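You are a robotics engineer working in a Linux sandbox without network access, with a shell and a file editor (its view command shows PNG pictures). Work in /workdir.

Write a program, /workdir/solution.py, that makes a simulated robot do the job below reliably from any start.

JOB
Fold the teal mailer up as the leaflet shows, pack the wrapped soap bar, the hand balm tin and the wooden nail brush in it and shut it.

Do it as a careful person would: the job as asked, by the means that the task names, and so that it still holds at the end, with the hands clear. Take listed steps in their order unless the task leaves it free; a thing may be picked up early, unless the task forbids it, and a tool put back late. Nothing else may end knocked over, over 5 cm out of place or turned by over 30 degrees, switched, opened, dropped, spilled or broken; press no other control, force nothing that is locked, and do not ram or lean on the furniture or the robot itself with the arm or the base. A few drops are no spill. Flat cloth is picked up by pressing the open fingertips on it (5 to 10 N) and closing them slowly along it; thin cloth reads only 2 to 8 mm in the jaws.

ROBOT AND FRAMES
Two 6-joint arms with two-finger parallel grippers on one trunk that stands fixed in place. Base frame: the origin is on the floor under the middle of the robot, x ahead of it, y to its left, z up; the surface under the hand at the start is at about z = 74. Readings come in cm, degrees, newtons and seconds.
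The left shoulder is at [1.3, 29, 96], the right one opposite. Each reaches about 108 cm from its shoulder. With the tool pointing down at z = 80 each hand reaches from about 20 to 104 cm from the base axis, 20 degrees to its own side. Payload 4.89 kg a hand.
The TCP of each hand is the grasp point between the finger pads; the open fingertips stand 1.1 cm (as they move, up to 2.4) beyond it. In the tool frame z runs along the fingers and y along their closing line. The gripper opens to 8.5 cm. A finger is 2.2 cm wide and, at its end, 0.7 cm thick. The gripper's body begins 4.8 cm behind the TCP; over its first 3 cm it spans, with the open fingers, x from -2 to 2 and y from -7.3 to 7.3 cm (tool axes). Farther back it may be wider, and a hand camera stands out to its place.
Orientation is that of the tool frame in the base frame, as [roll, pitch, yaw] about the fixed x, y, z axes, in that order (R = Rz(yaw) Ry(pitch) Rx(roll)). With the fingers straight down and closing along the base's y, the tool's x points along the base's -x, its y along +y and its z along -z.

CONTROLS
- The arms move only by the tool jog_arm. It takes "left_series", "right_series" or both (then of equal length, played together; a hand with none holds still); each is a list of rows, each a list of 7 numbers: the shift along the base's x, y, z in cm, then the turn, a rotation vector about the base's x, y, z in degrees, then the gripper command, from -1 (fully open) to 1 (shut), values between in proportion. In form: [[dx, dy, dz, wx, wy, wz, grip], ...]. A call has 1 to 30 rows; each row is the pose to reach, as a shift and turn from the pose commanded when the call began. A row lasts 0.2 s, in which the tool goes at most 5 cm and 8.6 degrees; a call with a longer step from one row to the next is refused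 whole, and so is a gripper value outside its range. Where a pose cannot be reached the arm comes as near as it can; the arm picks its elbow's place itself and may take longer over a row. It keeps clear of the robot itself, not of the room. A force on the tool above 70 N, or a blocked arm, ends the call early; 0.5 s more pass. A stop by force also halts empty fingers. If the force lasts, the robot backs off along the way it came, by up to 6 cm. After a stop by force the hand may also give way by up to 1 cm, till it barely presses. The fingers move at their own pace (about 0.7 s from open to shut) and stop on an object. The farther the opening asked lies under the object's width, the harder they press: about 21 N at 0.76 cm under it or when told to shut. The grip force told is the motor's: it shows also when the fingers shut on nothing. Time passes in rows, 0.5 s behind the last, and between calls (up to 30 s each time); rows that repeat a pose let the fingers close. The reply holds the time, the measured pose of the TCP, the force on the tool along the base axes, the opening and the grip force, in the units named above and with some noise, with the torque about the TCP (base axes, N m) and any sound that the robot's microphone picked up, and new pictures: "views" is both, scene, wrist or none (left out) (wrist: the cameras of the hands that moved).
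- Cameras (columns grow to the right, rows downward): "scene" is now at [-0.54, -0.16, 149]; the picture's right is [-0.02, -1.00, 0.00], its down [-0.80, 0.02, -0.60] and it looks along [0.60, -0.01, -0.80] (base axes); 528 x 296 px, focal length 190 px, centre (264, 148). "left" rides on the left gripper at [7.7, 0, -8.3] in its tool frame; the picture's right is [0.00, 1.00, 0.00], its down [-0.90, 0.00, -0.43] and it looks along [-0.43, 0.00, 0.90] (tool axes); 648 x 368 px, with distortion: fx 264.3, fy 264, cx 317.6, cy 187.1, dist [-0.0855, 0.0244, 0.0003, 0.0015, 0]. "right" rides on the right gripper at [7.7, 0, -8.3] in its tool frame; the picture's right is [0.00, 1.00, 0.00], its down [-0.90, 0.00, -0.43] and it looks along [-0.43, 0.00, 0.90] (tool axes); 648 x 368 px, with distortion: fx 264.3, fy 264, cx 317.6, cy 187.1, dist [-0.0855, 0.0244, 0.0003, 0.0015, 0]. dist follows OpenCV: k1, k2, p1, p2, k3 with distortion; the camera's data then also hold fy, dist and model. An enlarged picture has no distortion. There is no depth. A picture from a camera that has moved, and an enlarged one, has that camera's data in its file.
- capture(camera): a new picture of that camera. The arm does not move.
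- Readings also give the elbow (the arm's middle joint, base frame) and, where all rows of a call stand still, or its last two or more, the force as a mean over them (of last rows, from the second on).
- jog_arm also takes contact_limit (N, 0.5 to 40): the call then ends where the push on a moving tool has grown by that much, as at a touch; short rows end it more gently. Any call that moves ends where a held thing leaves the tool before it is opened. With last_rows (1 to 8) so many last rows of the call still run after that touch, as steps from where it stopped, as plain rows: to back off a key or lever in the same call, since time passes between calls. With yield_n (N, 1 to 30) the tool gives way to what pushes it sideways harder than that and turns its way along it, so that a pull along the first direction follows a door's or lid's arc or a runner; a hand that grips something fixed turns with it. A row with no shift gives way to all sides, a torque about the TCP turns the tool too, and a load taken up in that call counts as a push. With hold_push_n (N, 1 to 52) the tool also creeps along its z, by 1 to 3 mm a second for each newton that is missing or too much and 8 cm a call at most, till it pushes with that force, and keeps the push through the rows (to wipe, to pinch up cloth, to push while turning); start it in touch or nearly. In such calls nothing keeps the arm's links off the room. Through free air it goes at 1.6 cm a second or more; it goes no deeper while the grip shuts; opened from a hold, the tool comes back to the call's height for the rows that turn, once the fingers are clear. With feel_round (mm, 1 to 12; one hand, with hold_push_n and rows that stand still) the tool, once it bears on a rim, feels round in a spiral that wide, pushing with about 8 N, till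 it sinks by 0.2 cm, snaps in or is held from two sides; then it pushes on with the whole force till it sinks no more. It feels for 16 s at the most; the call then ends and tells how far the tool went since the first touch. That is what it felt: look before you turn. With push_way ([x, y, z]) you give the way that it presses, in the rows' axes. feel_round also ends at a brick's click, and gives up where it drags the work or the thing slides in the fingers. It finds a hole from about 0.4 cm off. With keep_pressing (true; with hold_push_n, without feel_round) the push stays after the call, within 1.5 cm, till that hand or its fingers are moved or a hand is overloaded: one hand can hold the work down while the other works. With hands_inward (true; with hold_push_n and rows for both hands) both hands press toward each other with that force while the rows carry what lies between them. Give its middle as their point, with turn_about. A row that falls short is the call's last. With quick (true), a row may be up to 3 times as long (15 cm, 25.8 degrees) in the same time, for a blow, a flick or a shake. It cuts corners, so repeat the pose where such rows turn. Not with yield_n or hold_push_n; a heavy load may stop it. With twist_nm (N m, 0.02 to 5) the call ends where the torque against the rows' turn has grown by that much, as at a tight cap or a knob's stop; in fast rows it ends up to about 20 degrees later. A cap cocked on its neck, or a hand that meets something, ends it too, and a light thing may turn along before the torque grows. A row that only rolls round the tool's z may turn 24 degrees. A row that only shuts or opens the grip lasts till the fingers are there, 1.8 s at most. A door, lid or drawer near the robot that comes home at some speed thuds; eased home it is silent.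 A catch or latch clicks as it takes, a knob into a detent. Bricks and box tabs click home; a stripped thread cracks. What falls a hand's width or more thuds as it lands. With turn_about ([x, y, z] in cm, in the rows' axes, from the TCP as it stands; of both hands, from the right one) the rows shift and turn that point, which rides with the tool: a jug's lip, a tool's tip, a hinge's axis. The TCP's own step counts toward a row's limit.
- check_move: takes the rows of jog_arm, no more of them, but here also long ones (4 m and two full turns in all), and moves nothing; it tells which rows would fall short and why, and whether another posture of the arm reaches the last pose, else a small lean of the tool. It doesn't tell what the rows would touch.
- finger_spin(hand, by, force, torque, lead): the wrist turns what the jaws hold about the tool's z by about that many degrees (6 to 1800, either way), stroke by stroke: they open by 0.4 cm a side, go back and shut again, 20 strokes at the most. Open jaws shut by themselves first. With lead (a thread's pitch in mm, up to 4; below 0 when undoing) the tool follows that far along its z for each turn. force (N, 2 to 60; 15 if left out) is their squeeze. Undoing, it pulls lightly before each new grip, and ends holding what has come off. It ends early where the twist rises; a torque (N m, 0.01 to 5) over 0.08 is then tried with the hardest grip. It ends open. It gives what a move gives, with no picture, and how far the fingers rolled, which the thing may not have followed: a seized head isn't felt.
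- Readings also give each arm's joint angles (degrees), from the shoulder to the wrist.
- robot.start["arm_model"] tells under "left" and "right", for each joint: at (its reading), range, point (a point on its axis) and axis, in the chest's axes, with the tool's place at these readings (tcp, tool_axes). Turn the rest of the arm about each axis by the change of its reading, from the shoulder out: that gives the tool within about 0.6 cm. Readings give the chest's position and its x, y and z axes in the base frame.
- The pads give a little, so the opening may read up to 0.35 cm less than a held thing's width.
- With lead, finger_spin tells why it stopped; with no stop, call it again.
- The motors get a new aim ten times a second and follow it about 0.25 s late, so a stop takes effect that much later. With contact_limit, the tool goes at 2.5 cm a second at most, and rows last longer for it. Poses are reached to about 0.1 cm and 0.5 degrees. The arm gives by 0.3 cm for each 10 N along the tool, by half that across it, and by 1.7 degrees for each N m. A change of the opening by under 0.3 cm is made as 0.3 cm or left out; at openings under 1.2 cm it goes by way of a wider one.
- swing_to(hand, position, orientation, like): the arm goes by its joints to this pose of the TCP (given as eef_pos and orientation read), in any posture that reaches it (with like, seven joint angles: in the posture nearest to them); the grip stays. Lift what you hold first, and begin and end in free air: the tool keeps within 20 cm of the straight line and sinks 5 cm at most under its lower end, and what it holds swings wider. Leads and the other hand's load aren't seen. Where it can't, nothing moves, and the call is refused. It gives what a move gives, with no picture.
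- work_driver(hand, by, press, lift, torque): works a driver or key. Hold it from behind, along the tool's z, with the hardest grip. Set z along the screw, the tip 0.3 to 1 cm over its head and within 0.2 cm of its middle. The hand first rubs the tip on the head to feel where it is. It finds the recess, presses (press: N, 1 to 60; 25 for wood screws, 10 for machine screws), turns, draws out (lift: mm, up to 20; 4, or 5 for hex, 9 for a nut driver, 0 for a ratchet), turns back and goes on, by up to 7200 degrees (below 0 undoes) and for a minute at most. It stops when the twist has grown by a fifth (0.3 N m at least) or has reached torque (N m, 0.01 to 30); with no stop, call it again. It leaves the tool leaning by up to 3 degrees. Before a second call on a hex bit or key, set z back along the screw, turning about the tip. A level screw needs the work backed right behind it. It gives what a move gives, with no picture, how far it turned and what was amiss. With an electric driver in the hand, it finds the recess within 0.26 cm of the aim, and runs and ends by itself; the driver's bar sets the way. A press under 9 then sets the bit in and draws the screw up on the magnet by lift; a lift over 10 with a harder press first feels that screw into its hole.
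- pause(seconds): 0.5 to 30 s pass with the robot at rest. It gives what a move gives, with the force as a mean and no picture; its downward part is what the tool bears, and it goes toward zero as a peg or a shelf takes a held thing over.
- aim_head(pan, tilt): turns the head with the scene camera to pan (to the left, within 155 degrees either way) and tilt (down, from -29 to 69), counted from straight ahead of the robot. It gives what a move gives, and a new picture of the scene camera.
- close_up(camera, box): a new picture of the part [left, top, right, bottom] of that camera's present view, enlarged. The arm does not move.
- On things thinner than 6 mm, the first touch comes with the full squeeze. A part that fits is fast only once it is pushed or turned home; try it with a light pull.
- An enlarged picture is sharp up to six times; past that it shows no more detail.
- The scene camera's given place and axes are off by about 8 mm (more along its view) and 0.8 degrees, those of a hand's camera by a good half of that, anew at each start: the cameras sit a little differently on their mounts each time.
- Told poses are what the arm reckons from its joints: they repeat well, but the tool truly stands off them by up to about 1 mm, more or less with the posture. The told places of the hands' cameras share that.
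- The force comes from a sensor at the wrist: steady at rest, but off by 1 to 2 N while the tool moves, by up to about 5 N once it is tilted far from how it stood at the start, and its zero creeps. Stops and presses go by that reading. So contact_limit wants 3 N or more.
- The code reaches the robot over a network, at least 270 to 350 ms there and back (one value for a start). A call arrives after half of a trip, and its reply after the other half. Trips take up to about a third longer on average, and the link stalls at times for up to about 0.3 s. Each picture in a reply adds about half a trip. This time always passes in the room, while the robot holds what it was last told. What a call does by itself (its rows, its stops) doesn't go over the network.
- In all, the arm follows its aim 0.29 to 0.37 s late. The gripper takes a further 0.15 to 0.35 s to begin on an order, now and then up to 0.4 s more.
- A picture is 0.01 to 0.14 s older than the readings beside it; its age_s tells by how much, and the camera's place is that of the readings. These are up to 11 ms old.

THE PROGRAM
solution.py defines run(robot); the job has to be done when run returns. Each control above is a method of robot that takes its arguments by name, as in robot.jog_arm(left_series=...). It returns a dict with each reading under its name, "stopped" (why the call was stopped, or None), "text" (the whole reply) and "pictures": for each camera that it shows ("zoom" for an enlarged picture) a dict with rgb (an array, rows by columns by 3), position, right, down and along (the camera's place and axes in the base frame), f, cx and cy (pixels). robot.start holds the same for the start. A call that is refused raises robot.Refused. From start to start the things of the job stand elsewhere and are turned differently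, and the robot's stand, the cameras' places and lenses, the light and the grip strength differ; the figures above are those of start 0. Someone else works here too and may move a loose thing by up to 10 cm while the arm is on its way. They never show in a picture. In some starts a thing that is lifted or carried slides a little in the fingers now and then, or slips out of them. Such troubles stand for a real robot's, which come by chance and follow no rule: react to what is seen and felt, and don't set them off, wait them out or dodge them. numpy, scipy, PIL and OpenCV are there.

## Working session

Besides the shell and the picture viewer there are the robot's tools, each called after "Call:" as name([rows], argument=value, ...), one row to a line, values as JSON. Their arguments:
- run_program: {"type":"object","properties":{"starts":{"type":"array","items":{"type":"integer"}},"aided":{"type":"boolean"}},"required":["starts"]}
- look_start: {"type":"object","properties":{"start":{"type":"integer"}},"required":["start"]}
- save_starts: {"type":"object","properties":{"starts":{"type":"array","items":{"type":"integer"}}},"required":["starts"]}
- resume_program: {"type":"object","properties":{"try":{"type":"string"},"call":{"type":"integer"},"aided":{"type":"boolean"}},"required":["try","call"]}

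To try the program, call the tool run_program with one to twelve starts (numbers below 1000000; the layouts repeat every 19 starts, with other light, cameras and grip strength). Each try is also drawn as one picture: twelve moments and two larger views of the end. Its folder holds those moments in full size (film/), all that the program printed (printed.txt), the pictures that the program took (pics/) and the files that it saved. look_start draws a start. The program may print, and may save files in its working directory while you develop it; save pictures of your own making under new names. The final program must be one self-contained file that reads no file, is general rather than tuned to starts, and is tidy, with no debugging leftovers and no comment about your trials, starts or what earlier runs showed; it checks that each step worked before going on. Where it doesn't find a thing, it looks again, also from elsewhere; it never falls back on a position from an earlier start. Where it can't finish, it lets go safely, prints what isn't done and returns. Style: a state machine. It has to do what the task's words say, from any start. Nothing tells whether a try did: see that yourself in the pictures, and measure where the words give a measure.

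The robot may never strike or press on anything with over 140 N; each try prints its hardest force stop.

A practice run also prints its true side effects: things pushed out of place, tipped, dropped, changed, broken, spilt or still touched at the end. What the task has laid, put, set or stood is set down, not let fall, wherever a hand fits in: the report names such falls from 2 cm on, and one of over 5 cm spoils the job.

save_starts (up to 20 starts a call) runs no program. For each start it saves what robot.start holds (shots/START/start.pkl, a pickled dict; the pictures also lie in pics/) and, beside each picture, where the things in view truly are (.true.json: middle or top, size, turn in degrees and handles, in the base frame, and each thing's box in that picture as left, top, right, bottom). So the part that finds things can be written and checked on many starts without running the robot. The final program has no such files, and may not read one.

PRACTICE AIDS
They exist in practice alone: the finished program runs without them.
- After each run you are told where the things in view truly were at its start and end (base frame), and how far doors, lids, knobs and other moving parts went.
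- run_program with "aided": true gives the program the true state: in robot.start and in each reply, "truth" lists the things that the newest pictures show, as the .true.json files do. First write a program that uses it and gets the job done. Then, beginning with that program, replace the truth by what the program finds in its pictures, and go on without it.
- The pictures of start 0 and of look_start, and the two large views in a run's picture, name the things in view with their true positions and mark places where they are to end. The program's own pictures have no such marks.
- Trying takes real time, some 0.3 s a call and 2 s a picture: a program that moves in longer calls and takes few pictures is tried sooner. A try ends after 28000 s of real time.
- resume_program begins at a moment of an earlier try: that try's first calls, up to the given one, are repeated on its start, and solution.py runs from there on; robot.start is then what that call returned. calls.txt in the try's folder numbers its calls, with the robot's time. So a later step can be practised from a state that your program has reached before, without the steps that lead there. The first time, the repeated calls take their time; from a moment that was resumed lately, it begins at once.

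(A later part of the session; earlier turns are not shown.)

Call:
run_program(starts=[124,125,126,127,128,129,130,131,132,133,134,135])

```text
start 124: the program ran to its end; ended at 1000 s after 372 calls; force stops 0; side effects: none; picture: runs/086_start124/film.png
truly, at the start (base frame, cm): teal mailer middle [47.4, -5.9, 74.1], turned -78.0 degrees; wrapped soap bar middle [49.8, 30.2, 75.0], turned -29.0 degrees; teal mailer inside top [47.7, -5.9, 74.3], turned -78.0 degrees; hand balm tin middle [41.9, -35.5, 74.9], turned 140.0 degrees; wooden nail brush middle [66.3, -32.0, 75.0], turned 89.0 degrees; teal mailer left back ear middle [54.2, 9.2, 74.1], turned to 0.0 degrees (shut 90.0, open 0.0); teal mailer left lid wing middle [64.3, 9.9, 74.1], turned to 0.0 degrees (shut 90.0, open 0.0); teal mailer back wall middle [57.1, -3.9, 74.1], turned to -0.0 degrees (shut 90.0, open 0.0); teal mailer right inner wall middle [51.6, -26.7, 74.1], turned to 0.0 degrees (shut 90.0, open 0.0); teal mailer left outer wall middle [44.5, 7.9, 74.1], turned to 0.0 degrees (shut 90.0, open 0.0); teal mailer left wall top middle [43.8, 11.4, 74.1], turned to 0.0 degrees (shut 90.0, open 0.0); teal mailer lid middle [66.6, -2.0, 74.1], turned to -0.0 degrees (shut 90.0, open 0.0); teal mailer right wall top middle [50.9, -23.3, 74.1], turned to 0.0 degrees (shut 90.0, open 0.0); teal mailer left inner wall middle [43.1, 14.8, 74.1], turned to 0.0 degrees (shut 90.0, open 0.0); teal mailer right outer wall middle [50.2, -19.8, 74.1], turned to 0.0 degrees (shut 90.0, open 0.0); teal mailer right front ear middle [40.5, -21.1, 74.1], turned to -0.0 degrees (shut 90.0, open 0.0)
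truly, at the end (base frame, cm): teal mailer right wall top middle [53.5, -8.9, 80.6], turned to 92.9 degrees (shut 90.0, open 0.0); teal mailer left wall top middle [53.4, 12.1, 80.6], turned to 91.8 degrees (shut 90.0, open 0.0); teal mailer right outer wall middle [53.5, -9.2, 77.4], turned to 89.6 degrees (shut 90.0, open 0.0); teal mailer right lid wing middle [53.4, -7.9, 78.0], turned to 95.4 degrees (shut 90.0, open 0.0); teal mailer right inner wall middle [53.5, -8.5, 77.4], turned to 86.4 degrees (shut 90.0, open 0.0); teal mailer left outer wall middle [53.4, 12.5, 77.4], turned to 89.6 degrees (shut 90.0, open 0.0); teal mailer left lid wing middle [53.4, 11.2, 78.0], turned to 91.8 degrees (shut 90.0, open 0.0); teal mailer left inner wall middle [53.4, 11.7, 77.4], turned to 87.6 degrees (shut 90.0, open 0.0); teal mailer lid middle [53.5, 1.6, 80.4], turned to 90.9 degrees (shut 90.0, open 0.0); teal mailer front wall middle [46.8, 1.6, 77.4], turned to 89.2 degrees (shut 90.0, open 0.0); teal mailer tuck flap middle [47.1, 1.6, 77.3], turned to 88.8 degrees (shut 90.0, open 0.0)
truly, parts that move: teal mailer left back ear turns from 90 (shut) to 0 (open) degrees: 0 at the start, -42.4 to 152.6 on the way, 89.6 at the end; teal mailer left lid wing turns from 90 (shut) to 0 (open) degrees: 0 at the start, -14.9 to 157.2 on the way, 91.8 at the end; teal mailer back wall turns from 90 (shut) to 0 (open) degrees: -0 at the start, -0 to 151.9 on the way, 89.7 at the end; teal mailer right inner wall turns from 90 (shut) to 0 (open) degrees: 0 at the start, 0 to 109.3 on the way, 86.4 at the end; teal mailer left outer wall turns from 90 (shut) to 0 (open) degrees: 0 at the start, 0 to 92.4 on the way, 89.6 at the end; teal mailer left wall top turns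 from 90 (shut) to 0 (open) degrees: 0 at the start, 0 to 99.4 on the way, 91.8 at the end; teal mailer lid turns from 90 (shut) to 0 (open) degrees: -0 at the start, -1.1 to 90.9 on the way, 90.9 at the end; teal mailer right wall top turns from 90 (shut) to 0 (open) degrees: 0 at the start, -0.3 to 99.3 on the way, 92.9 at the end
putting the soap bar aside
sliding the blank
folding: front wall
folding: lid's raising
folding: back wall
folding: back wall
folding: left wing's straightening
folding: left ears
folding: right ears
folding: left outer wall
folding: right outer wall
folding: squaring
folding: left inner wall
folding: left tabs
folding: right inner wall
folding: right tabs
folding: left wing
folding: right wing
folding: tuck flap's kink
folding: tuck flap
packing the balm tin
pushing the balm tin to the side
packing the soap bar
pushing the soap bar to the side
packing the nail brush
shutting the lid
done: the mailer is folded, packed and shut

start 125: the program ran to its end; ended at 1043 s after 376 calls; force stops 0; side effects: none; picture: runs/086_start125/film.png
truly, at the start (base frame, cm): teal mailer middle [77.6, 29.4, 74.1], turned -166.0 degrees; wrapped soap bar middle [66.5, 52.9, 75.0], turned -58.0 degrees; teal mailer inside top [77.7, 29.0, 74.3], turned -166.0 degrees; hand balm tin middle [61.7, -15.9, 74.9], turned -72.0 degrees; wooden nail brush middle [80.3, -13.4, 75.0], turned 53.0 degrees; teal mailer right front ear middle [62.2, 35.6, 74.1], turned to -0.0 degrees (shut 90.0, open 0.0); teal mailer front wall middle [75.2, 39.0, 74.1], turned to 0.0 degrees (shut 90.0, open 0.0); teal mailer right wall top middle [60.5, 25.1, 74.1], turned to 0.0 degrees (shut 90.0, open 0.0); teal mailer right outer wall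 middle [64.0, 26.0, 74.1], turned to 0.0 degrees (shut 90.0, open 0.0); teal mailer right inner wall middle [57.1, 24.2, 74.1], turned to 0.0 degrees (shut 90.0, open 0.0); teal mailer right lid wing middle [70.7, 7.3, 74.1], turned to 0.0 degrees (shut 90.0, open 0.0); teal mailer right back ear middle [66.9, 16.6, 74.1], turned to 0.0 degrees (shut 90.0, open 0.0); teal mailer tuck flap middle [84.7, 1.3, 74.1], turned to -0.0 degrees (shut 90.0, open 0.0); teal mailer left front ear middle [88.3, 42.2, 74.1], turned to -0.0 degrees (shut 90.0, open 0.0); teal mailer lid middle [82.4, 10.4, 74.1], turned to 0.0 degrees (shut 90.0, open 0.0); teal mailer back wall middle [80.1, 19.8, 74.1], turned to -0.0 degrees (shut 90.0, open 0.0)
truly, at the end (base frame, cm): teal mailer left wall top middle [68.6, 26.8, 80.6], turned to 93.6 degrees (shut 90.0, open 0.0); teal mailer front wall middle [61.4, 16.6, 77.4], turned to 89.2 degrees (shut 90.0, open 0.0); teal mailer left lid wing middle [68.5, 25.8, 78.0], turned to 94.5 degrees (shut 90.0, open 0.0); teal mailer left outer wall middle [68.6, 27.1, 77.4], turned to 89.6 degrees (shut 90.0, open 0.0); teal mailer tuck flap middle [61.7, 16.6, 77.3], turned to 88.8 degrees (shut 90.0, open 0.0); teal mailer left inner wall middle [68.6, 26.4, 77.4], turned to 85.8 degrees (shut 90.0, open 0.0); teal mailer lid middle [68.1, 16.3, 80.4], turned to 90.8 degrees (shut 90.0, open 0.0)
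truly, parts that move: teal mailer right front ear turns from 90 (shut) to 0 (open) degrees: -0 at the start, -31.7 to 155.5 on the way, 89.6 at the end; teal mailer front wall turns from 90 (shut) to 0 (open) degrees: 0 at the start, 0 to 148 on the way, 89.2 at the end; teal mailer right wall top turns from 90 (shut) to 0 (open) degrees: 0 at the start, -0.3 to 99.5 on the way, 93.7 at the end; teal mailer right outer wall turns from 90 (shut) to 0 (open) degrees: 0 at the start, 0 to 92.7 on the way, 89.6 at the end; teal mailer right inner wall turns from 90 (shut) to 0 (open) degrees: 0 at the start, 0 to 108.6 on the way, 85.7 at the end; teal mailer right lid wing turns from 90 (shut) to 0 (open) degrees: 0 at the start, -0.7 to 157 on the way, 91.7 at the end; teal mailer right back ear turns from 90 (shut) to 0 (open) degrees: 0 at the start, -41.4 to 154.7 on the way, 89.6 at the end; teal mailer tuck flap turns from 90 (shut) to 0 (open) degrees: -0 at the start, -0 to 126.8 on the way, 88.8 at the end
sliding the blank
sliding the blank
sliding the blank
folding: front wall
folding: lid's raising
folding: back wall
folding: back wall
folding: left wing's straightening
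folding: left ears
folding: right ears
folding: left outer wall
folding: right outer wall
folding: squaring
folding: left inner wall
folding: left tabs
folding: right inner wall
folding: right tabs
folding: left wing
folding: right wing
folding: tuck flap's kink
folding: tuck flap
packing the balm tin
pushing the balm tin to the side
packing the soap bar
pushing the soap bar to the side
packing the nail brush
shutting the lid
done: the mailer is folded, packed and shut

start 126: the program ran to its end; ended at 1120 s after 422 calls; force stops 0; side effects: none; picture: runs/086_start126/film.png
truly, at the start (base frame, cm): teal mailer middle [53.2, 3.0, 74.1], turned -87.0 degrees; wrapped soap bar middle [43.5, 34.6, 75.0], turned -22.0 degrees; teal mailer inside top [53.6, 3.0, 74.3], turned -87.0 degrees; hand balm tin middle [64.5, -27.9, 74.9], turned 95.0 degrees; wooden nail brush middle [45.6, -28.2, 75.0], turned -145.0 degrees; leaflet middle [87.0, -32.5, 87.3], turned -94.0 degrees; teal mailer left back ear middle [62.2, 17.0, 74.1], turned to 0.0 degrees (shut 90.0, open 0.0); teal mailer left outer wall middle [52.4, 17.1, 74.1], turned to 0.0 degrees (shut 90.0, open 0.0); teal mailer left wall top middle [52.2, 20.7, 74.1], turned to 0.0 degrees (shut 90.0, open 0.0); teal mailer left inner wall middle [52.1, 24.2, 74.1], turned to 0.0 degrees (shut 90.0, open 0.0); teal mailer left lid wing middle [72.3, 16.2, 74.1], turned to 0.0 degrees (shut 90.0, open 0.0); teal mailer right inner wall middle [54.3, -18.2, 74.1], turned to 0.0 degrees (shut 90.0, open 0.0); teal mailer back wall middle [63.1, 3.5, 74.1], turned to -0.0 degrees (shut 90.0, open 0.0); teal mailer left front ear middle [42.7, 16.0, 74.1], turned to -0.0 degrees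 (shut 90.0, open 0.0); teal mailer right wall top middle [54.1, -14.7, 74.1], turned to 0.0 degrees (shut 90.0, open 0.0); teal mailer lid middle [72.8, 4.1, 74.1], turned to 0.0 degrees (shut 90.0, open 0.0)
truly, at the end (base frame, cm): teal mailer left wall top middle [53.8, 13.7, 80.6], turned to 94.0 degrees (shut 90.0, open 0.0); teal mailer right wall top middle [54.2, -7.4, 80.6], turned to 93.6 degrees (shut 90.0, open 0.0); teal mailer left outer wall middle [53.8, 14.0, 77.4], turned to 89.6 degrees (shut 90.0, open 0.0); teal mailer left lid wing middle [53.8, 12.8, 78.0], turned to 91.8 degrees (shut 90.0, open 0.0); teal mailer right outer wall middle [54.2, -7.7, 77.4], turned to 89.6 degrees (shut 90.0, open 0.0); teal mailer left inner wall middle [53.8, 13.3, 77.4], turned to 85.4 degrees (shut 90.0, open 0.0); teal mailer right lid wing middle [54.1, -6.4, 78.0], turned to 93.1 degrees (shut 90.0, open 0.0); teal mailer right inner wall middle [54.2, -7.0, 77.4], turned to 85.8 degrees (shut 90.0, open 0.0); teal mailer lid middle [54.0, 3.2, 80.4], turned to 90.9 degrees (shut 90.0, open 0.0)
truly, parts that move: teal mailer left back ear turns from 90 (shut) to 0 (open) degrees: 0 at the start, -43.5 to 152.4 on the way, 89.6 at the end; teal mailer left outer wall turns from 90 (shut) to 0 (open) degrees: 0 at the start, 0 to 92.5 on the way, 89.6 at the end; teal mailer left wall top turns from 90 (shut) to 0 (open) degrees: 0 at the start, 0 to 98.8 on the way, 94 at the end; teal mailer left inner wall turns from 90 (shut) to 0 (open) degrees: 0 at the start, 0 to 109.2 on the way, 85.4 at the end; teal mailer left lid wing turns from 90 (shut) to 0 (open) degrees: 0 at the start, -19.3 to 156.7 on the way, 91.8 at the end; teal mailer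 right inner wall turns from 90 (shut) to 0 (open) degrees: 0 at the start, 0 to 110.4 on the way, 85.8 at the end; teal mailer back wall turns from 90 (shut) to 0 (open) degrees: -0 at the start, -0 to 152.4 on the way, 89.5 at the end; teal mailer left front ear turns from 90 (shut) to 0 (open) degrees: -0 at the start, -36.7 to 157.5 on the way, 89.6 at the end
putting the soap bar aside
putting the nail brush aside
folding: front wall
folding: lid's raising
folding: back wall
folding: back wall
folding: left wing's straightening
folding: left ears
folding: right ears
folding: left outer wall
folding: right outer wall
folding: squaring
folding: left inner wall
folding: left tabs
folding: right inner wall
folding: right tabs
folding: left wing
folding: right wing
folding: tuck flap's kink
folding: tuck flap
packing the balm tin
setback: a move ended early: stopped in row 12 (right hand): the held thing left the tool; the commanded pose is now the measured one
packing the balm tin
pushing the balm tin to the side
turning the soap bar
packing the soap bar
pushing the soap bar to the side
turning the nail brush
packing the nail brush
shutting the lid
done: the mailer is folded, packed and shut

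start 127: the program ran to its end; ended at 1015 s after 362 calls; force stops 0; side effects: none; picture: runs/086_start127/film.png
truly, at the start (base frame, cm): teal mailer middle [56.0, -1.5, 74.1], turned -71.0 degrees; wrapped soap bar middle [63.8, 40.3, 75.0], turned -165.0 degrees; teal mailer inside top [56.4, -1.4, 74.3], turned -71.0 degrees; hand balm tin middle [49.2, -31.7, 74.9], turned -118.0 degrees; wooden nail brush middle [77.4, -23.4, 75.0], turned -49.0 degrees; teal mailer left wall top middle [50.4, 15.3, 74.1], turned to 0.0 degrees (shut 90.0, open 0.0); teal mailer left outer wall middle [51.5, 11.9, 74.1], turned to 0.0 degrees (shut 90.0, open 0.0); teal mailer left inner wall middle [49.3, 18.6, 74.1], turned to 0.0 degrees (shut 90.0, open 0.0); teal mailer left back ear middle [61.0, 14.4, 74.1], turned to 0.0 degrees (shut 90.0, open 0.0); teal mailer right inner wall middle [62.8, -21.6, 74.1], turned to 0.0 degrees (shut 90.0, open 0.0); teal mailer left front ear middle [42.5, 8.2, 74.1], turned to -0.0 degrees (shut 90.0, open 0.0); teal mailer right front ear middle [51.0, -17.4, 74.1], turned to -0.0 degrees (shut 90.0, open 0.0); teal mailer right wall top middle [61.7, -18.3, 74.1], turned to 0.0 degrees (shut 90.0, open 0.0); teal mailer left lid wing middle [70.9, 16.3, 74.1], turned to 0.0 degrees (shut 90.0, open 0.0); teal mailer right outer wall middle [60.5, -14.9, 74.1], turned to 0.0 degrees (shut 90.0, open 0.0); teal mailer back wall middle [65.4, 1.7, 74.1], turned to -0.0 degrees (shut 90.0, open 0.0)
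truly, at the end (base frame, cm): teal mailer left wall top middle [58.5, 14.2, 80.6], turned to 93.7 degrees (shut 90.0, open 0.0); teal mailer right wall top middle [58.5, -6.9, 80.6], turned to 94.0 degrees (shut 90.0, open 0.0); teal mailer left outer wall middle [58.5, 14.5, 77.4], turned to 89.6 degrees (shut 90.0, open 0.0); teal mailer left lid wing middle [58.5, 13.2, 78.0], turned to 94.8 degrees (shut 90.0, open 0.0); teal mailer left inner wall middle [58.5, 13.8, 77.4], turned to 85.7 degrees (shut 90.0, open 0.0); teal mailer right outer wall middle [58.5, -7.2, 77.4], turned to 89.6 degrees (shut 90.0, open 0.0); teal mailer right lid wing middle [58.5, -5.8, 78.0], turned to 94.7 degrees (shut 90.0, open 0.0); teal mailer right inner wall middle [58.5, -6.5, 77.4], turned to 85.4 degrees (shut 90.0, open 0.0)
truly, parts that move: teal mailer left wall top turns from 90 (shut) to 0 (open) degrees: 0 at the start, 0 to 99.3 on the way, 93.7 at the end; teal mailer left outer wall turns from 90 (shut) to 0 (open) degrees: 0 at the start, 0 to 92.7 on the way, 89.6 at the end; teal mailer left inner wall turns from 90 (shut) to 0 (open) degrees: 0 at the start, 0 to 109.6 on the way, 85.7 at the end; teal mailer left back ear turns from 90 (shut) to 0 (open) degrees: 0 at the start, -41.6 to 155.3 on the way, 89.6 at the end; teal mailer right inner wall turns from 90 (shut) to 0 (open) degrees: 0 at the start, 0 to 99.2 on the way, 85.4 at the end; teal mailer left front ear turns from 90 (shut) to 0 (open) degrees: -0 at the start, -37.9 to 156.6 on the way, 89.6 at the end; teal mailer right front ear turns from 90 (shut) to 0 (open) degrees: -0 at the start, -37.9 to 158.3 on the way, 89.6 at the end; teal mailer right wall top turns from 90 (shut) to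 0 (open) degrees: 0 at the start, -0.4 to 99.2 on the way, 94 at the end
sliding the blank
folding: front wall
folding: lid's raising
folding: back wall
folding: back wall
folding: left wing's straightening
folding: left ears
folding: right ears
folding: left outer wall
folding: right outer wall
folding: squaring
folding: left inner wall
folding: left tabs
folding: right inner wall
folding: right tabs
folding: left wing
folding: right wing
folding: tuck flap's kink
folding: tuck flap
packing the balm tin
pushing the balm tin to the side
packing the soap bar
pushing the soap bar to the side
packing the nail brush
shutting the lid
done: the mailer is folded, packed and shut

start 128: the program ran to its end; ended at 1083 s after 397 calls; force stops 0; side effects: none; picture: runs/086_start128/film.png
truly, at the start (base frame, cm): teal mailer middle [65.4, 15.0, 74.1], turned -39.0 degrees; wrapped soap bar middle [51.9, 44.7, 75.0], turned 134.0 degrees; teal mailer inside top [65.6, 15.3, 74.3], turned -39.0 degrees; hand balm tin middle [45.5, -28.2, 74.9], turned -74.0 degrees; wooden nail brush middle [80.6, -10.2, 75.0], turned -8.0 degrees; teal mailer left inner wall middle [48.8, 28.2, 74.1], turned to 0.0 degrees (shut 90.0, open 0.0); teal mailer left wall top middle [51.6, 26.0, 74.1], turned to 0.0 degrees (shut 90.0, open 0.0); teal mailer left back ear middle [61.0, 31.0, 74.1], turned to 0.0 degrees (shut 90.0, open 0.0); teal mailer left outer wall middle [54.4, 23.8, 74.1], turned to 0.0 degrees (shut 90.0, open 0.0); teal mailer left lid wing middle [68.3, 38.0, 74.1], turned to 0.0 degrees (shut 90.0, open 0.0); teal mailer left front ear middle [48.7, 15.8, 74.1], turned to -0.0 degrees (shut 90.0, open 0.0); teal mailer back wall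 middle [71.6, 22.7, 74.1], turned to -0.0 degrees (shut 90.0, open 0.0); teal mailer right front ear middle [69.8, -1.1, 74.1], turned to -0.0 degrees (shut 90.0, open 0.0); teal mailer lid middle [77.7, 30.3, 74.1], turned to 0.0 degrees (shut 90.0, open 0.0); teal mailer front wall middle [59.2, 7.3, 74.1], turned to 0.0 degrees (shut 90.0, open 0.0); leaflet middle [98.9, -30.6, 87.3], turned -86.0 degrees
truly, at the end (base frame, cm): teal mailer middle [58.8, 8.9, 74.1], turned -90.0 degrees; teal mailer left wall top middle [58.9, 19.4, 80.6], turned to 93.0 degrees (shut 90.0, open 0.0); teal mailer left outer wall middle [58.9, 19.7, 77.4], turned to 89.6 degrees (shut 90.0, open 0.0); teal mailer left lid wing middle [58.9, 18.4, 78.0], turned to 93.0 degrees (shut 90.0, open 0.0); teal mailer left inner wall middle [58.9, 19.0, 77.4], turned to 86.3 degrees (shut 90.0, open 0.0); teal mailer front wall middle [52.1, 8.9, 77.4], turned to 89.2 degrees (shut 90.0, open 0.0); teal mailer lid middle [58.8, 8.9, 80.4], turned to 90.9 degrees (shut 90.0, open 0.0); teal mailer tuck flap middle [52.4, 8.9, 77.3], turned to 88.7 degrees (shut 90.0, open 0.0); teal mailer right wall top middle [58.7, -1.7, 80.6], turned to 93.0 degrees (shut 90.0, open 0.0); teal mailer right outer wall middle [58.7, -2.0, 77.4], turned to 89.6 degrees (shut 90.0, open 0.0)
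truly, parts that move: teal mailer left inner wall turns from 90 (shut) to 0 (open) degrees: 0 at the start, 0 to 109.2 on the way, 86.3 at the end; teal mailer left wall top turns from 90 (shut) to 0 (open) degrees: 0 at the start, 0 to 99.1 on the way, 93 at the end; teal mailer left back ear turns from 90 (shut) to 0 (open) degrees: 0 at the start, -45.6 to 153.6 on the way, 89.6 at the end; teal mailer left outer wall turns from 90 (shut) to 0 (open) degrees: 0 at the start, 0 to 92.9 on the way, 89.6 at the end; teal mailer left lid wing turns from 90 (shut) to 0 (open) degrees: 0 at the start, -15.7 to 158 on the way, 93 at the end; teal mailer left front ear turns from 90 (shut) to 0 (open) degrees: -0 at the start, -33.3 to 156.3 on the way, 89.6 at the end; teal mailer back wall turns from 90 (shut) to 0 (open) degrees: -0 at the start, -0 to 152.9 on the way, 90.4 at the end; teal mailer right front ear turns from 90 (shut) to 0 (open) degrees: -0 at the start, -33.3 to 158.2 on the way, 89.7 at the end
putting the nail brush aside
sliding the blank
sliding the blank
folding: front wall
folding: lid's raising
folding: back wall
folding: back wall
folding: left wing's straightening
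folding: left ears
folding: right ears
folding: left outer wall
folding: right outer wall
folding: squaring
folding: left inner wall
folding: left tabs
folding: right inner wall
folding: right tabs
folding: left wing
folding: right wing
folding: tuck flap's kink
folding: tuck flap
packing the balm tin
pushing the balm tin to the side
packing the soap bar
pushing the soap bar to the side
packing the nail brush
setback: the fingers closed to 1.0 cm on the nail brush
packing the nail brush
shutting the lid
done: the mailer is folded, packed and shut

start 129: the program ran to its end; ended at 1057 s after 386 calls; force stops 0; side effects: none; picture: runs/086_start129/film.png
truly, at the start (base frame, cm): teal mailer middle [56.6, 2.7, 74.1], turned -118.0 degrees; wrapped soap bar middle [48.6, 29.3, 75.0], turned 155.0 degrees; teal mailer inside top [57.0, 2.5, 74.3], turned -118.0 degrees; hand balm tin middle [52.1, -25.2, 74.9], turned 124.0 degrees; wooden nail brush middle [61.1, -35.6, 75.0], turned 121.0 degrees; teal mailer left wall top middle [65.0, 18.3, 74.1], turned to 0.0 degrees (shut 90.0, open 0.0); teal mailer left outer wall middle [63.3, 15.1, 74.1], turned to 0.0 degrees (shut 90.0, open 0.0); teal mailer left inner wall middle [66.7, 21.4, 74.1], turned to 0.0 degrees (shut 90.0, open 0.0); leaflet middle [89.5, -41.2, 87.3], turned -101.0 degrees; teal mailer left front ear middle [54.4, 19.2, 74.1], turned to -0.0 degrees (shut 90.0, open 0.0); teal mailer left back ear middle [71.6, 10.0, 74.1], turned to 0.0 degrees (shut 90.0, open 0.0); teal mailer right lid wing middle [68.4, -17.3, 74.1], turned to 0.0 degrees (shut 90.0, open 0.0); teal mailer front wall middle [47.9, 7.3, 74.1], turned to 0.0 degrees (shut 90.0, open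 0.0); teal mailer back wall middle [65.4, -2.0, 74.1], turned to -0.0 degrees (shut 90.0, open 0.0); teal mailer left lid wing middle [79.8, 4.1, 74.1], turned to 0.0 degrees (shut 90.0, open 0.0); teal mailer right back ear middle [58.9, -13.8, 74.1], turned to 0.0 degrees (shut 90.0, open 0.0)
truly, at the end (base frame, cm): teal mailer right wall top middle [61.1, -9.2, 80.6], turned to 93.6 degrees (shut 90.0, open 0.0); teal mailer right outer wall middle [61.0, -9.5, 77.4], turned to 89.6 degrees (shut 90.0, open 0.0); teal mailer right lid wing middle [61.2, -8.2, 78.0], turned to 94.2 degrees (shut 90.0, open 0.0); teal mailer right inner wall middle [61.1, -8.8, 77.4], turned to 85.7 degrees (shut 90.0, open 0.0); teal mailer left wall top middle [63.4, 11.7, 80.6], turned to 94.1 degrees (shut 90.0, open 0.0); teal mailer left outer wall middle [63.4, 12.0, 77.4], turned to 89.6 degrees (shut 90.0, open 0.0); teal mailer left lid wing middle [63.3, 10.8, 78.0], turned to 93.1 degrees (shut 90.0, open 0.0); teal mailer left inner wall middle [63.4, 11.3, 77.4], turned to 85.2 degrees (shut 90.0, open 0.0)
truly, parts that move: teal mailer left wall top turns from 90 (shut) to 0 (open) degrees: 0 at the start, 0 to 99.5 on the way, 94.1 at the end; teal mailer left outer wall turns from 90 (shut) to 0 (open) degrees: 0 at the start, 0 to 92.6 on the way, 89.6 at the end; teal mailer left inner wall turns from 90 (shut) to 0 (open) degrees: 0 at the start, 0 to 109.6 on the way, 85.2 at the end; teal mailer left front ear turns from 90 (shut) to 0 (open) degrees: -0 at the start, -34.3 to 155.4 on the way, 89.6 at the end; teal mailer left back ear turns from 90 (shut) to 0 (open) degrees: 0 at the start, -38.9 to 154.7 on the way, 89.6 at the end; teal mailer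 right lid wing turns from 90 (shut) to 0 (open) degrees: 0 at the start, -0.7 to 160.9 on the way, 94.2 at the end; teal mailer front wall turns from 90 (shut) to 0 (open) degrees: 0 at the start, 0 to 148.6 on the way, 89.2 at the end; teal mailer back wall turns from 90 (shut) to 0 (open) degrees: -0 at the start, -0 to 151.1 on the way, 90.4 at the end
putting the balm tin aside
setback: the fingers closed to 0.9 cm on the balm tin
sliding the blank
sliding the blank
sliding the blank
folding: front wall
folding: lid's raising
folding: back wall
folding: back wall
folding: left wing's straightening
folding: left ears
folding: right ears
folding: left outer wall
folding: right outer wall
folding: squaring
folding: left inner wall
folding: left tabs
folding: right inner wall
folding: right tabs
folding: left wing
folding: right wing
folding: tuck flap's kink
folding: tuck flap
packing the balm tin
pushing the balm tin to the side
packing the soap bar
pushing the soap bar to the side
packing the nail brush
shutting the lid
done: the mailer is folded, packed and shut

start 130: the program ran to its end; ended at 1061 s after 389 calls; force stops 0; side effects: none; picture: runs/086_start130/film.png
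truly, at the start (base frame, cm): teal mailer middle [57.2, 12.9, 74.1], turned -76.0 degrees; wrapped soap bar middle [77.4, 37.4, 75.0], turned 86.0 degrees; teal mailer inside top [57.6, 13.0, 74.3], turned -76.0 degrees; hand balm tin middle [52.3, -13.1, 74.9], turned 128.0 degrees; wooden nail brush middle [77.2, -24.8, 75.0], turned 127.0 degrees; teal mailer right inner wall middle [62.1, -7.7, 74.1], turned to 0.0 degrees (shut 90.0, open 0.0); teal mailer right wall top middle [61.3, -4.3, 74.1], turned to 0.0 degrees (shut 90.0, open 0.0); teal mailer right front ear middle [50.8, -2.5, 74.1], turned to -0.0 degrees (shut 90.0, open 0.0); teal mailer right outer wall middle [60.5, -0.8, 74.1], turned to 0.0 degrees (shut 90.0, open 0.0); teal mailer left inner wall middle [52.2, 33.5, 74.1], turned to 0.0 degrees (shut 90.0, open 0.0); teal mailer left wall top middle [53.1, 30.1, 74.1], turned to 0.0 degrees (shut 90.0, open 0.0); teal mailer left outer wall middle [53.9, 26.6, 74.1], turned to 0.0 degrees (shut 90.0, open 0.0); teal mailer left back ear middle [63.5, 28.3, 74.1], turned to 0.0 degrees (shut 90.0, open 0.0); teal mailer left front ear middle [44.5, 23.7, 74.1], turned to -0.0 degrees (shut 90.0, open 0.0); teal mailer right back ear middle [69.8, 2.1, 74.1], turned to 0.0 degrees (shut 90.0, open 0.0); teal mailer left lid wing middle [73.6, 29.3, 74.1], turned to 0.0 degrees (shut 90.0, open 0.0)
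truly, at the end (base frame, cm): teal mailer middle [59.0, 8.0, 74.1], turned -90.0 degrees; teal mailer left wall top middle [59.0, 18.5, 80.6], turned to 93.6 degrees (shut 90.0, open 0.0); teal mailer left outer wall middle [59.0, 18.9, 77.4], turned to 89.6 degrees (shut 90.0, open 0.0); teal mailer left lid wing middle [59.0, 17.6, 78.0], turned to 93.6 degrees (shut 90.0, open 0.0); teal mailer left inner wall middle [59.0, 18.2, 77.4], turned to 85.7 degrees (shut 90.0, open 0.0); teal mailer right wall top middle [59.1, -2.5, 80.6], turned to 93.6 degrees (shut 90.0, open 0.0); teal mailer front wall middle [52.4, 8.0, 77.4], turned to 89.3 degrees (shut 90.0, open 0.0); teal mailer lid middle [59.1, 8.0, 80.4], turned to 91.0 degrees (shut 90.0, open 0.0); teal mailer tuck flap middle [52.7, 8.0, 77.3], turned to 88.6 degrees (shut 90.0, open 0.0); teal mailer right outer wall middle [59.1, -2.8, 77.4], turned to 89.6 degrees (shut 90.0, open 0.0); teal mailer right lid wing middle [59.0, -1.6, 78.0], turned to 92.5 degrees (shut 90.0, open 0.0); teal mailer right inner wall middle [59.1, -2.1, 77.4], turned to 85.7 degrees (shut 90.0, open 0.0)
truly, parts that move: teal mailer right inner wall turns from 90 (shut) to 0 (open) degrees: 0 at the start, 0 to 109.5 on the way, 85.7 at the end; teal mailer right wall top turns from 90 (shut) to 0 (open) degrees: 0 at the start, -0.3 to 99.3 on the way, 93.6 at the end; teal mailer right front ear turns from 90 (shut) to 0 (open) degrees: -0 at the start, -36.7 to 157.1 on the way, 89.6 at the end; teal mailer right outer wall turns from 90 (shut) to 0 (open) degrees: 0 at the start, 0 to 92.6 on the way, 89.6 at the end; teal mailer left inner wall turns from 90 (shut) to 0 (open) degrees: 0 at the start, 0 to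 109.1 on the way, 85.7 at the end; teal mailer left wall top turns from 90 (shut) to 0 (open) degrees: 0 at the start, 0 to 99.4 on the way, 93.6 at the end; teal mailer left outer wall turns from 90 (shut) to 0 (open) degrees: 0 at the start, 0 to 92.5 on the way, 89.6 at the end; teal mailer left back ear turns from 90 (shut) to 0 (open) degrees: 0 at the start, -43.6 to 153.4 on the way, 89.6 at the end
putting the balm tin aside
sliding the blank
folding: front wall
folding: lid's raising
folding: back wall
folding: back wall
folding: left wing's straightening
folding: left ears
folding: right ears
folding: left outer wall
folding: right outer wall
folding: squaring
folding: left inner wall
folding: left tabs
folding: right inner wall
folding: right tabs
folding: left wing
folding: right wing
folding: tuck flap's kink
folding: tuck flap
packing the balm tin
pushing the balm tin to the side
packing the soap bar
pushing the soap bar to the side
packing the nail brush
setback: the fingers closed to 1.1 cm on the nail brush
packing the nail brush
shutting the lid
done: the mailer is folded, packed and shut

start 131: the program ran to its end; ended at 1072 s after 394 calls; force stops 0; side effects: none; picture: runs/086_start131/film.png
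truly, at the start (base frame, cm): teal mailer middle [52.1, 3.0, 74.1], turned -149.0 degrees; wrapped soap bar middle [45.9, 39.8, 75.0], turned 69.0 degrees; teal mailer inside top [52.3, 2.7, 74.3], turned -149.0 degrees; hand balm tin middle [49.9, -34.5, 74.9], turned -92.0 degrees; wooden nail brush middle [62.9, -41.8, 75.0], turned 131.0 degrees; teal mailer left front ear middle [58.6, 18.3, 74.1], turned to -0.0 degrees (shut 90.0, open 0.0); teal mailer front wall middle [47.0, 11.5, 74.1], turned to 0.0 degrees (shut 90.0, open 0.0); teal mailer left outer wall middle [64.2, 10.3, 74.1], turned to 0.0 degrees (shut 90.0, open 0.0); teal mailer left wall top middle [67.3, 12.1, 74.1], turned to 0.0 degrees (shut 90.0, open 0.0); teal mailer left inner wall middle [70.3, 14.0, 74.1], turned to 0.0 degrees (shut 90.0, open 0.0); teal mailer tuck flap middle [67.2, -21.8, 74.1], turned to -0.0 degrees (shut 90.0, open 0.0); leaflet middle [90.4, -41.0, 87.3], turned -84.0 degrees; teal mailer right front ear middle [35.5, 4.4, 74.1], turned to -0.0 degrees (shut 90.0, open 0.0); teal mailer left back ear middle [68.7, 1.6, 74.1], turned to 0.0 degrees (shut 90.0, open 0.0); teal mailer back wall middle [57.3, -5.5, 74.1], turned to -0.0 degrees (shut 90.0, open 0.0); teal mailer right lid wing middle [52.0, -20.2, 74.1], turned to 0.0 degrees (shut 90.0, open 0.0)
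truly, at the end (base frame, cm): teal mailer right wall top middle [52.4, -8.0, 80.6], turned to 94.0 degrees (shut 90.0, open 0.0); teal mailer left wall top middle [54.2, 13.0, 80.6], turned to 94.1 degrees (shut 90.0, open 0.0); teal mailer right outer wall middle [52.4, -8.3, 77.4], turned to 89.6 degrees (shut 90.0, open 0.0); teal mailer right lid wing middle [52.5, -7.0, 78.0], turned to 95.0 degrees (shut 90.0, open 0.0); teal mailer right inner wall middle [52.5, -7.6, 77.4], turned to 85.3 degrees (shut 90.0, open 0.0); teal mailer left outer wall middle [54.2, 13.3, 77.4], turned to 89.6 degrees (shut 90.0, open 0.0); teal mailer left lid wing middle [54.1, 12.0, 78.0], turned to 92.5 degrees (shut 90.0, open 0.0); teal mailer left inner wall middle [54.1, 12.6, 77.4], turned to 85.2 degrees (shut 90.0, open 0.0); teal mailer lid middle [53.3, 2.5, 80.4], turned to 90.9 degrees (shut 90.0, open 0.0)
truly, parts that move: teal mailer left front ear turns from 90 (shut) to 0 (open) degrees: -0 at the start, -31.1 to 157.2 on the way, 89.6 at the end; teal mailer front wall turns from 90 (shut) to 0 (open) degrees: 0 at the start, 0 to 147.9 on the way, 89.3 at the end; teal mailer left outer wall turns from 90 (shut) to 0 (open) degrees: 0 at the start, 0 to 92.8 on the way, 89.6 at the end; teal mailer left wall top turns from 90 (shut) to 0 (open) degrees: 0 at the start, 0 to 99.2 on the way, 94.1 at the end; teal mailer left inner wall turns from 90 (shut) to 0 (open) degrees: 0 at the start, -0.1 to 99.8 on the way, 85.2 at the end; teal mailer tuck flap turns from 90 (shut) to 0 (open) degrees: -0 at the start, -0 to 126.9 on the way, 88.7 at the end; teal mailer right front ear turns from 90 (shut) to 0 (open) degrees: -0 at the start, -31.1 to 157.4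 on the way, 89.6 at the end; teal mailer left back ear turns from 90 (shut) to 0 (open) degrees: 0 at the start, -43.2 to 152.9 on the way, 89.6 at the end
sliding the blank
sliding the blank
sliding the blank
folding: front wall
folding: lid's raising
folding: back wall
folding: back wall
folding: left wing's straightening
folding: left ears
folding: right ears
folding: left outer wall
folding: right outer wall
folding: squaring
folding: left inner wall
folding: left tabs
folding: right inner wall
folding: right tabs
folding: left wing
folding: right wing
folding: tuck flap's kink
folding: tuck flap
packing the balm tin
pushing the balm tin to the side
packing the soap bar
setback: the fingers closed to 1.1 cm on the soap bar
packing the soap bar
pushing the soap bar to the side
packing the nail brush
shutting the lid
done: the mailer is folded, packed and shut

start 132: the program ran to its end; ended at 1118 s after 412 calls; force stops 0; side effects: none; picture: runs/086_start132/film.png
truly, at the start (base frame, cm): teal mailer middle [47.8, -3.0, 74.1], turned -112.0 degrees; wrapped soap bar middle [46.4, 27.7, 75.0], turned 106.0 degrees; teal mailer inside top [48.2, -3.1, 74.3], turned -112.0 degrees; hand balm tin middle [44.4, -33.0, 74.9], turned 49.0 degrees; wooden nail brush middle [58.8, -38.2, 75.0], turned 144.0 degrees; leaflet middle [83.5, -41.8, 87.3], turned -74.0 degrees; teal mailer left inner wall middle [55.7, 16.7, 74.1], turned to 0.0 degrees (shut 90.0, open 0.0); teal mailer left back ear middle [61.9, 5.9, 74.1], turned to 0.0 degrees (shut 90.0, open 0.0); teal mailer left wall top middle [54.4, 13.5, 74.1], turned to 0.0 degrees (shut 90.0, open 0.0); teal mailer right lid wing middle [61.7, -21.6, 74.1], turned to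 0.0 degrees (shut 90.0, open 0.0); teal mailer left outer wall middle [53.1, 10.1, 74.1], turned to 0.0 degrees (shut 90.0, open 0.0); teal mailer left lid wing middle [70.7, 0.9, 74.1], turned to 0.0 degrees (shut 90.0, open 0.0); teal mailer tuck flap middle [74.8, -13.8, 74.1], turned to -0.0 degrees (shut 90.0, open 0.0); teal mailer left front ear middle [43.8, 13.2, 74.1], turned to -0.0 degrees (shut 90.0, open 0.0); teal mailer right back ear middle [51.9, -19.1, 74.1], turned to 0.0 degrees (shut 90.0, open 0.0); teal mailer back wall middle [57.0, -6.7, 74.1], turned to -0.0 degrees (shut 90.0, open 0.0)
truly, at the end (base frame, cm): teal mailer right wall top middle [51.6, -7.8, 80.6], turned to 93.2 degrees (shut 90.0, open 0.0); teal mailer left wall top middle [52.8, 13.2, 80.6], turned to 93.7 degrees (shut 90.0, open 0.0); teal mailer right outer wall middle [51.5, -8.2, 77.4], turned to 89.6 degrees (shut 90.0, open 0.0); teal mailer right lid wing middle [51.6, -6.8, 78.0], turned to 94.5 degrees (shut 90.0, open 0.0); teal mailer right inner wall middle [51.6, -7.4, 77.4], turned to 86.1 degrees (shut 90.0, open 0.0); teal mailer left outer wall middle [52.8, 13.5, 77.4], turned to 89.6 degrees (shut 90.0, open 0.0); teal mailer left lid wing middle [52.7, 12.3, 78.0], turned to 92.2 degrees (shut 90.0, open 0.0); teal mailer left inner wall middle [52.8, 12.8, 77.4], turned to 85.6 degrees (shut 90.0, open 0.0); teal mailer lid middle [52.2, 2.7, 80.4], turned to 91.0 degrees (shut 90.0, open 0.0)
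truly, parts that move: teal mailer left inner wall turns from 90 (shut) to 0 (open) degrees: 0 at the start, 0 to 109.8 on the way, 85.6 at the end; teal mailer left back ear turns from 90 (shut) to 0 (open) degrees: 0 at the start, -41.2 to 152.7 on the way, 89.6 at the end; teal mailer left wall top turns from 90 (shut) to 0 (open) degrees: 0 at the start, 0 to 99.4 on the way, 93.7 at the end; teal mailer right lid wing turns from 90 (shut) to 0 (open) degrees: 0 at the start, -1.2 to 161.1 on the way, 94.5 at the end; teal mailer left outer wall turns from 90 (shut) to 0 (open) degrees: 0 at the start, 0 to 92.7 on the way, 89.6 at the end; teal mailer left lid wing turns from 90 (shut) to 0 (open) degrees: 0 at the start, -19.6 to 157.3 on the way, 92.2 at the end; teal mailer tuck flap turns from 90 (shut) to 0 (open) degrees: -0 at the start, -0 to 127.5 on the way, 88.7 at the end; teal mailer left front ear turns from 90 (shut) to 0 (open) degrees: -0 at the start, -34.2 to 156.4 on the way, 89.6 at the end
putting the soap bar aside
sliding the blank
sliding the blank
folding: front wall
folding: lid's raising
folding: back wall
folding: back wall
folding: left wing's straightening
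folding: left ears
folding: right ears
folding: left outer wall
folding: right outer wall
folding: squaring
folding: left inner wall
folding: left tabs
folding: right inner wall
folding: right tabs
folding: left wing
folding: right wing
folding: tuck flap's kink
folding: tuck flap
packing the balm tin
pushing the balm tin to the side
packing the soap bar
setback: a move ended early: stopped in row 5 (left hand): the held thing left the tool; the commanded pose is now the measured one
packing the soap bar
pushing the soap bar to the side
packing the nail brush
setback: a move ended early: stopped in row 6 (right hand): the held thing left the tool; the commanded pose is now the measured one
packing the nail brush
shutting the lid
done: the mailer is folded, packed and shut

start 133: the program ran to its end; ended at 1070 s after 387 calls; force stops 0; side effects: none; picture: runs/086_start133/film.png
truly, at the start (base frame, cm): teal mailer middle [56.9, -6.1, 74.1], turned -69.0 degrees; wrapped soap bar middle [51.0, 24.8, 75.0], turned 14.0 degrees; teal mailer inside top [57.3, -6.0, 74.3], turned -69.0 degrees; hand balm tin middle [54.0, -41.2, 74.9], turned 106.0 degrees; wooden nail brush middle [66.0, -42.3, 75.0], turned -74.0 degrees; teal mailer left back ear middle [61.1, 10.0, 74.1], turned to 0.0 degrees (shut 90.0, open 0.0); teal mailer left lid wing middle [70.9, 12.4, 74.1], turned to 0.0 degrees (shut 90.0, open 0.0); teal mailer back wall middle [66.2, -2.5, 74.1], turned to -0.0 degrees (shut 90.0, open 0.0); teal mailer left outer wall middle [51.8, 7.0, 74.1], turned to 0.0 degrees (shut 90.0, open 0.0); teal mailer left wall top middle [50.5, 10.3, 74.1], turned to 0.0 degrees (shut 90.0, open 0.0); teal mailer lid middle [75.2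, 1.0, 74.1], turned to -0.0 degrees (shut 90.0, open 0.0); teal mailer left inner wall middle [49.2, 13.6, 74.1], turned to 0.0 degrees (shut 90.0, open 0.0); teal mailer left front ear middle [42.9, 2.9, 74.1], turned to -0.0 degrees (shut 90.0, open 0.0); teal mailer tuck flap middle [84.0, 4.4, 74.1], turned to -0.0 degrees (shut 90.0, open 0.0); teal mailer front wall middle [47.7, -9.7, 74.1], turned to 0.0 degrees (shut 90.0, open 0.0); leaflet middle [88.4, -48.0, 87.3], turned -85.0 degrees
truly, at the end (base frame, cm): teal mailer right wall top middle [54.8, -11.7, 80.6], turned to 93.3 degrees (shut 90.0, open 0.0); teal mailer right outer wall middle [54.8, -12.1, 77.4], turned to 89.6 degrees (shut 90.0, open 0.0); teal mailer right lid wing middle [54.8, -10.7, 78.0], turned to 94.2 degrees (shut 90.0, open 0.0); teal mailer right inner wall middle [54.8, -11.3, 77.4], turned to 86.1 degrees (shut 90.0, open 0.0); teal mailer left wall top middle [54.4, 9.3, 80.6], turned to 93.1 degrees (shut 90.0, open 0.0); teal mailer lid middle [54.6, -1.2, 80.4], turned to 90.9 degrees (shut 90.0, open 0.0); teal mailer left outer wall middle [54.4, 9.6, 77.4], turned to 89.6 degrees (shut 90.0, open 0.0); teal mailer front wall middle [47.9, -1.3, 77.4], turned to 89.2 degrees (shut 90.0, open 0.0); teal mailer tuck flap middle [48.2, -1.3, 77.3], turned to 88.7 degrees (shut 90.0, open 0.0); teal mailer left lid wing middle [54.4, 8.4, 78.0], turned to 93.0 degrees (shut 90.0, open 0.0); teal mailer left inner wall middle [54.4, 8.9, 77.4], turned to 86.2 degrees (shut 90.0, open 0.0)
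truly, parts that move: teal mailer left back ear turns from 90 (shut) to 0 (open) degrees: 0 at the start, -42.5 to 154.5 on the way, 89.6 at the end; teal mailer left lid wing turns from 90 (shut) to 0 (open) degrees: 0 at the start, -14.6 to 159.1 on the way, 93 at the end; teal mailer back wall turns from 90 (shut) to 0 (open) degrees: -0 at the start, -0 to 151.9 on the way, 90 at the end; teal mailer left outer wall turns from 90 (shut) to 0 (open) degrees: 0 at the start, 0 to 92.5 on the way, 89.6 at the end; teal mailer left wall top turns from 90 (shut) to 0 (open) degrees: 0 at the start, 0 to 99.4 on the way, 93.1 at the end; teal mailer lid turns from 90 (shut) to 0 (open) degrees: -0 at the start, -2 to 90.9 on the way, 90.9 at the end; teal mailer left inner wall turns from 90 (shut) to 0 (open) degrees: 0 at the start, 0 to 109.6 on the way, 86.2 at the end; teal mailer left front ear turns from 90 (shut) to 0 (open) degrees: -0 at the start, -33.9 to 156.3 on the way, 89.6 at the end
putting the soap bar aside
sliding the blank
folding: front wall
folding: lid's raising
folding: back wall
folding: back wall
folding: left wing's straightening
folding: left ears
folding: right ears
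folding: left outer wall
folding: right outer wall
folding: squaring
folding: left inner wall
folding: left tabs
folding: right inner wall
folding: right tabs
folding: left wing
folding: right wing
folding: tuck flap's kink
folding: tuck flap
folding: tuck flap
packing the balm tin
pushing the balm tin to the side
packing the soap bar
pushing the soap bar to the side
packing the nail brush
shutting the lid
done: the mailer is folded, packed and shut

start 134: the program ran to its end; ended at 1008 s after 374 calls; force stops 0; side effects: none; picture: runs/086_start134/film.png
truly, at the start (base frame, cm): teal mailer middle [66.3, 5.7, 74.1], turned -97.0 degrees; wrapped soap bar middle [52.6, 26.3, 75.0], turned 129.0 degrees; teal mailer inside top [66.7, 5.6, 74.3], turned -97.0 degrees; hand balm tin middle [55.0, -26.3, 74.9], turned -104.0 degrees; wooden nail brush middle [70.8, -27.6, 75.0], turned 79.0 degrees; teal mailer right inner wall middle [63.8, -15.4, 74.1], turned to 0.0 degrees (shut 90.0, open 0.0); teal mailer right wall top middle [64.2, -11.9, 74.1], turned to 0.0 degrees (shut 90.0, open 0.0); teal mailer right outer wall middle [64.6, -8.3, 74.1], turned to 0.0 degrees (shut 90.0, open 0.0); leaflet middle [93.6, -35.5, 87.3], turned -96.0 degrees; teal mailer right back ear middle [74.4, -8.9, 74.1], turned to 0.0 degrees (shut 90.0, open 0.0); teal mailer left front ear middle [58.2, 20.2, 74.1], turned to -0.0 degrees (shut 90.0, open 0.0); teal mailer right front ear middle [55.0, -6.6, 74.1], turned to -0.0 degrees (shut 90.0, open 0.0); teal mailer left inner wall middle [68.8, 26.7, 74.1], turned to 0.0 degrees (shut 90.0, open 0.0); teal mailer left wall top middle [68.4, 23.2, 74.1], turned to 0.0 degrees (shut 90.0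, open 0.0); teal mailer left outer wall middle [67.9, 19.7, 74.1], turned to 0.0 degrees (shut 90.0, open 0.0); teal mailer right lid wing middle [84.5, -8.7, 74.1], turned to 0.0 degrees (shut 90.0, open 0.0)
truly, at the end (base frame, cm): teal mailer middle [64.5, 5.7, 74.1], turned -94.0 degrees; teal mailer left wall top middle [65.2, 16.2, 80.6], turned to 93.6 degrees (shut 90.0, open 0.0); teal mailer left outer wall middle [65.2, 16.5, 77.4], turned to 89.6 degrees (shut 90.0, open 0.0); teal mailer left lid wing middle [65.1, 15.3, 78.0], turned to 92.3 degrees (shut 90.0, open 0.0); teal mailer right wall top middle [63.8, -4.8, 80.6], turned to 92.8 degrees (shut 90.0, open 0.0); teal mailer left inner wall middle [65.1, 15.8, 77.4], turned to 85.8 degrees (shut 90.0, open 0.0)
truly, parts that move: teal mailer right inner wall turns from 90 (shut) to 0 (open) degrees: 0 at the start, 0 to 109.2 on the way, 86.6 at the end; teal mailer right wall top turns from 90 (shut) to 0 (open) degrees: 0 at the start, -0.3 to 99.7 on the way, 92.8 at the end; teal mailer right outer wall turns from 90 (shut) to 0 (open) degrees: 0 at the start, 0 to 92.3 on the way, 89.6 at the end; teal mailer right back ear turns from 90 (shut) to 0 (open) degrees: 0 at the start, -40.6 to 156 on the way, 89.6 at the end; teal mailer left front ear turns from 90 (shut) to 0 (open) degrees: -0 at the start, -41.6 to 157.4 on the way, 89.6 at the end; teal mailer right front ear turns from 90 (shut) to 0 (open) degrees: -0 at the start, -41.6 to 155.6 on the way, 89.6 at the end; teal mailer left inner wall turns from 90 (shut) to 0 (open) degrees: 0 at the start, 0 to 109.7 on the way, 85.8 at the end; teal mailer left wall top turns from 90 (shut) to 0 (open) degrees: 0 at the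 start, 0 to 99.6 on the way, 93.6 at the end
putting the soap bar aside
sliding the blank
folding: front wall
folding: lid's raising
folding: back wall
folding: back wall
folding: left wing's straightening
folding: left ears
folding: right ears
folding: left outer wall
folding: right outer wall
folding: squaring
folding: left inner wall
folding: left tabs
folding: right inner wall
folding: right tabs
folding: left wing
folding: right wing
folding: tuck flap's kink
folding: tuck flap
packing the balm tin
pushing the balm tin to the side
packing the soap bar
pushing the soap bar to the side
packing the nail brush
shutting the lid
done: the mailer is folded, packed and shut

start 135: the program ran to its end; ended at 1051 s after 379 calls; force stops 0; side effects: none; picture: runs/086_start135/film.png
truly, at the start (base frame, cm): teal mailer middle [68.5, 2.0, 74.1], turned -30.0 degrees; wrapped soap bar middle [65.8, 32.8, 75.0], turned -166.0 degrees; teal mailer inside top [68.7, 2.3, 74.3], turned -30.0 degrees; hand balm tin middle [55.6, -24.7, 74.9], turned 30.0 degrees; wooden nail brush middle [75.5, -34.4, 75.0], turned -91.0 degrees; teal mailer left lid wing middle [67.6, 25.2, 74.1], turned to 0.0 degrees (shut 90.0, open 0.0); teal mailer left back ear middle [61.5, 17.1, 74.1], turned to 0.0 degrees (shut 90.0, open 0.0); teal mailer lid middle [78.1, 19.1, 74.1], turned to 0.0 degrees (shut 90.0, open 0.0); teal mailer right front ear middle [75.4, -13.2, 74.1], turned to -0.0 degrees (shut 90.0, open 0.0); teal mailer tuck flap middle [82.8, 27.3, 74.1], turned to -0.0 degrees (shut 90.0, open 0.0); teal mailer left wall top middle [53.1, 10.7, 74.1], turned to 0.0 degrees (shut 90.0, open 0.0); teal mailer back wall middle [73.3, 10.6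, 74.1], turned to -0.0 degrees (shut 90.0, open 0.0); teal mailer left inner wall middle [50.0, 12.4, 74.1], turned to 0.0 degrees (shut 90.0, open 0.0); teal mailer left outer wall middle [56.2, 8.9, 74.1], turned to 0.0 degrees (shut 90.0, open 0.0); leaflet middle [101.8, -38.7, 87.3], turned -95.0 degrees; teal mailer front wall middle [63.6, -6.6, 74.1], turned to 0.0 degrees (shut 90.0, open 0.0)
truly, at the end (base frame, cm): teal mailer right wall top middle [64.0, -11.1, 80.6], turned to 92.9 degrees (shut 90.0, open 0.0); teal mailer right outer wall middle [64.0, -11.4, 77.4], turned to 89.6 degrees (shut 90.0, open 0.0); teal mailer right lid wing middle [64.0, -10.2, 78.0], turned to 93.2 degrees (shut 90.0, open 0.0); teal mailer right inner wall middle [64.0, -10.7, 77.4], turned to 86.4 degrees (shut 90.0, open 0.0); teal mailer left wall top middle [63.3, 9.9, 80.6], turned to 91.4 degrees (shut 90.0, open 0.0)
truly, parts that move: teal mailer left lid wing turns from 90 (shut) to 0 (open) degrees: 0 at the start, -15.5 to 157.1 on the way, 92.1 at the end; teal mailer left back ear turns from 90 (shut) to 0 (open) degrees: 0 at the start, -40.8 to 151.6 on the way, 89.6 at the end; teal mailer lid turns from 90 (shut) to 0 (open) degrees: 0 at the start, -4.9 to 90.9 on the way, 90.9 at the end; teal mailer right front ear turns from 90 (shut) to 0 (open) degrees: -0 at the start, -28.7 to 155.8 on the way, 89.6 at the end; teal mailer tuck flap turns from 90 (shut) to 0 (open) degrees: -0 at the start, -0 to 127.2 on the way, 88.7 at the end; teal mailer left wall top turns from 90 (shut) to 0 (open) degrees: 0 at the start, 0 to 99.5 on the way, 91.4 at the end; teal mailer back wall turns from 90 (shut) to 0 (open) degrees: -0 at the start,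 -0 to 151.4 on the way, 89.9 at the end; teal mailer left inner wall turns from 90 (shut) to 0 (open) degrees: 0 at the start, -0.1 to 109.6 on the way, 87.9 at the end
putting the balm tin aside
sliding the blank
sliding the blank
folding: front wall
folding: lid's raising
folding: back wall
folding: back wall
folding: left wing's straightening
folding: left ears
folding: right ears
folding: left outer wall
folding: right outer wall
folding: squaring
folding: left inner wall
folding: left tabs
folding: right inner wall
folding: right tabs
folding: left wing
folding: right wing
folding: tuck flap's kink
folding: tuck flap
packing the balm tin
pushing the balm tin to the side
packing the soap bar
pushing the soap bar to the side
packing the nail brush
shutting the lid
done: the mailer is folded, packed and shut
```

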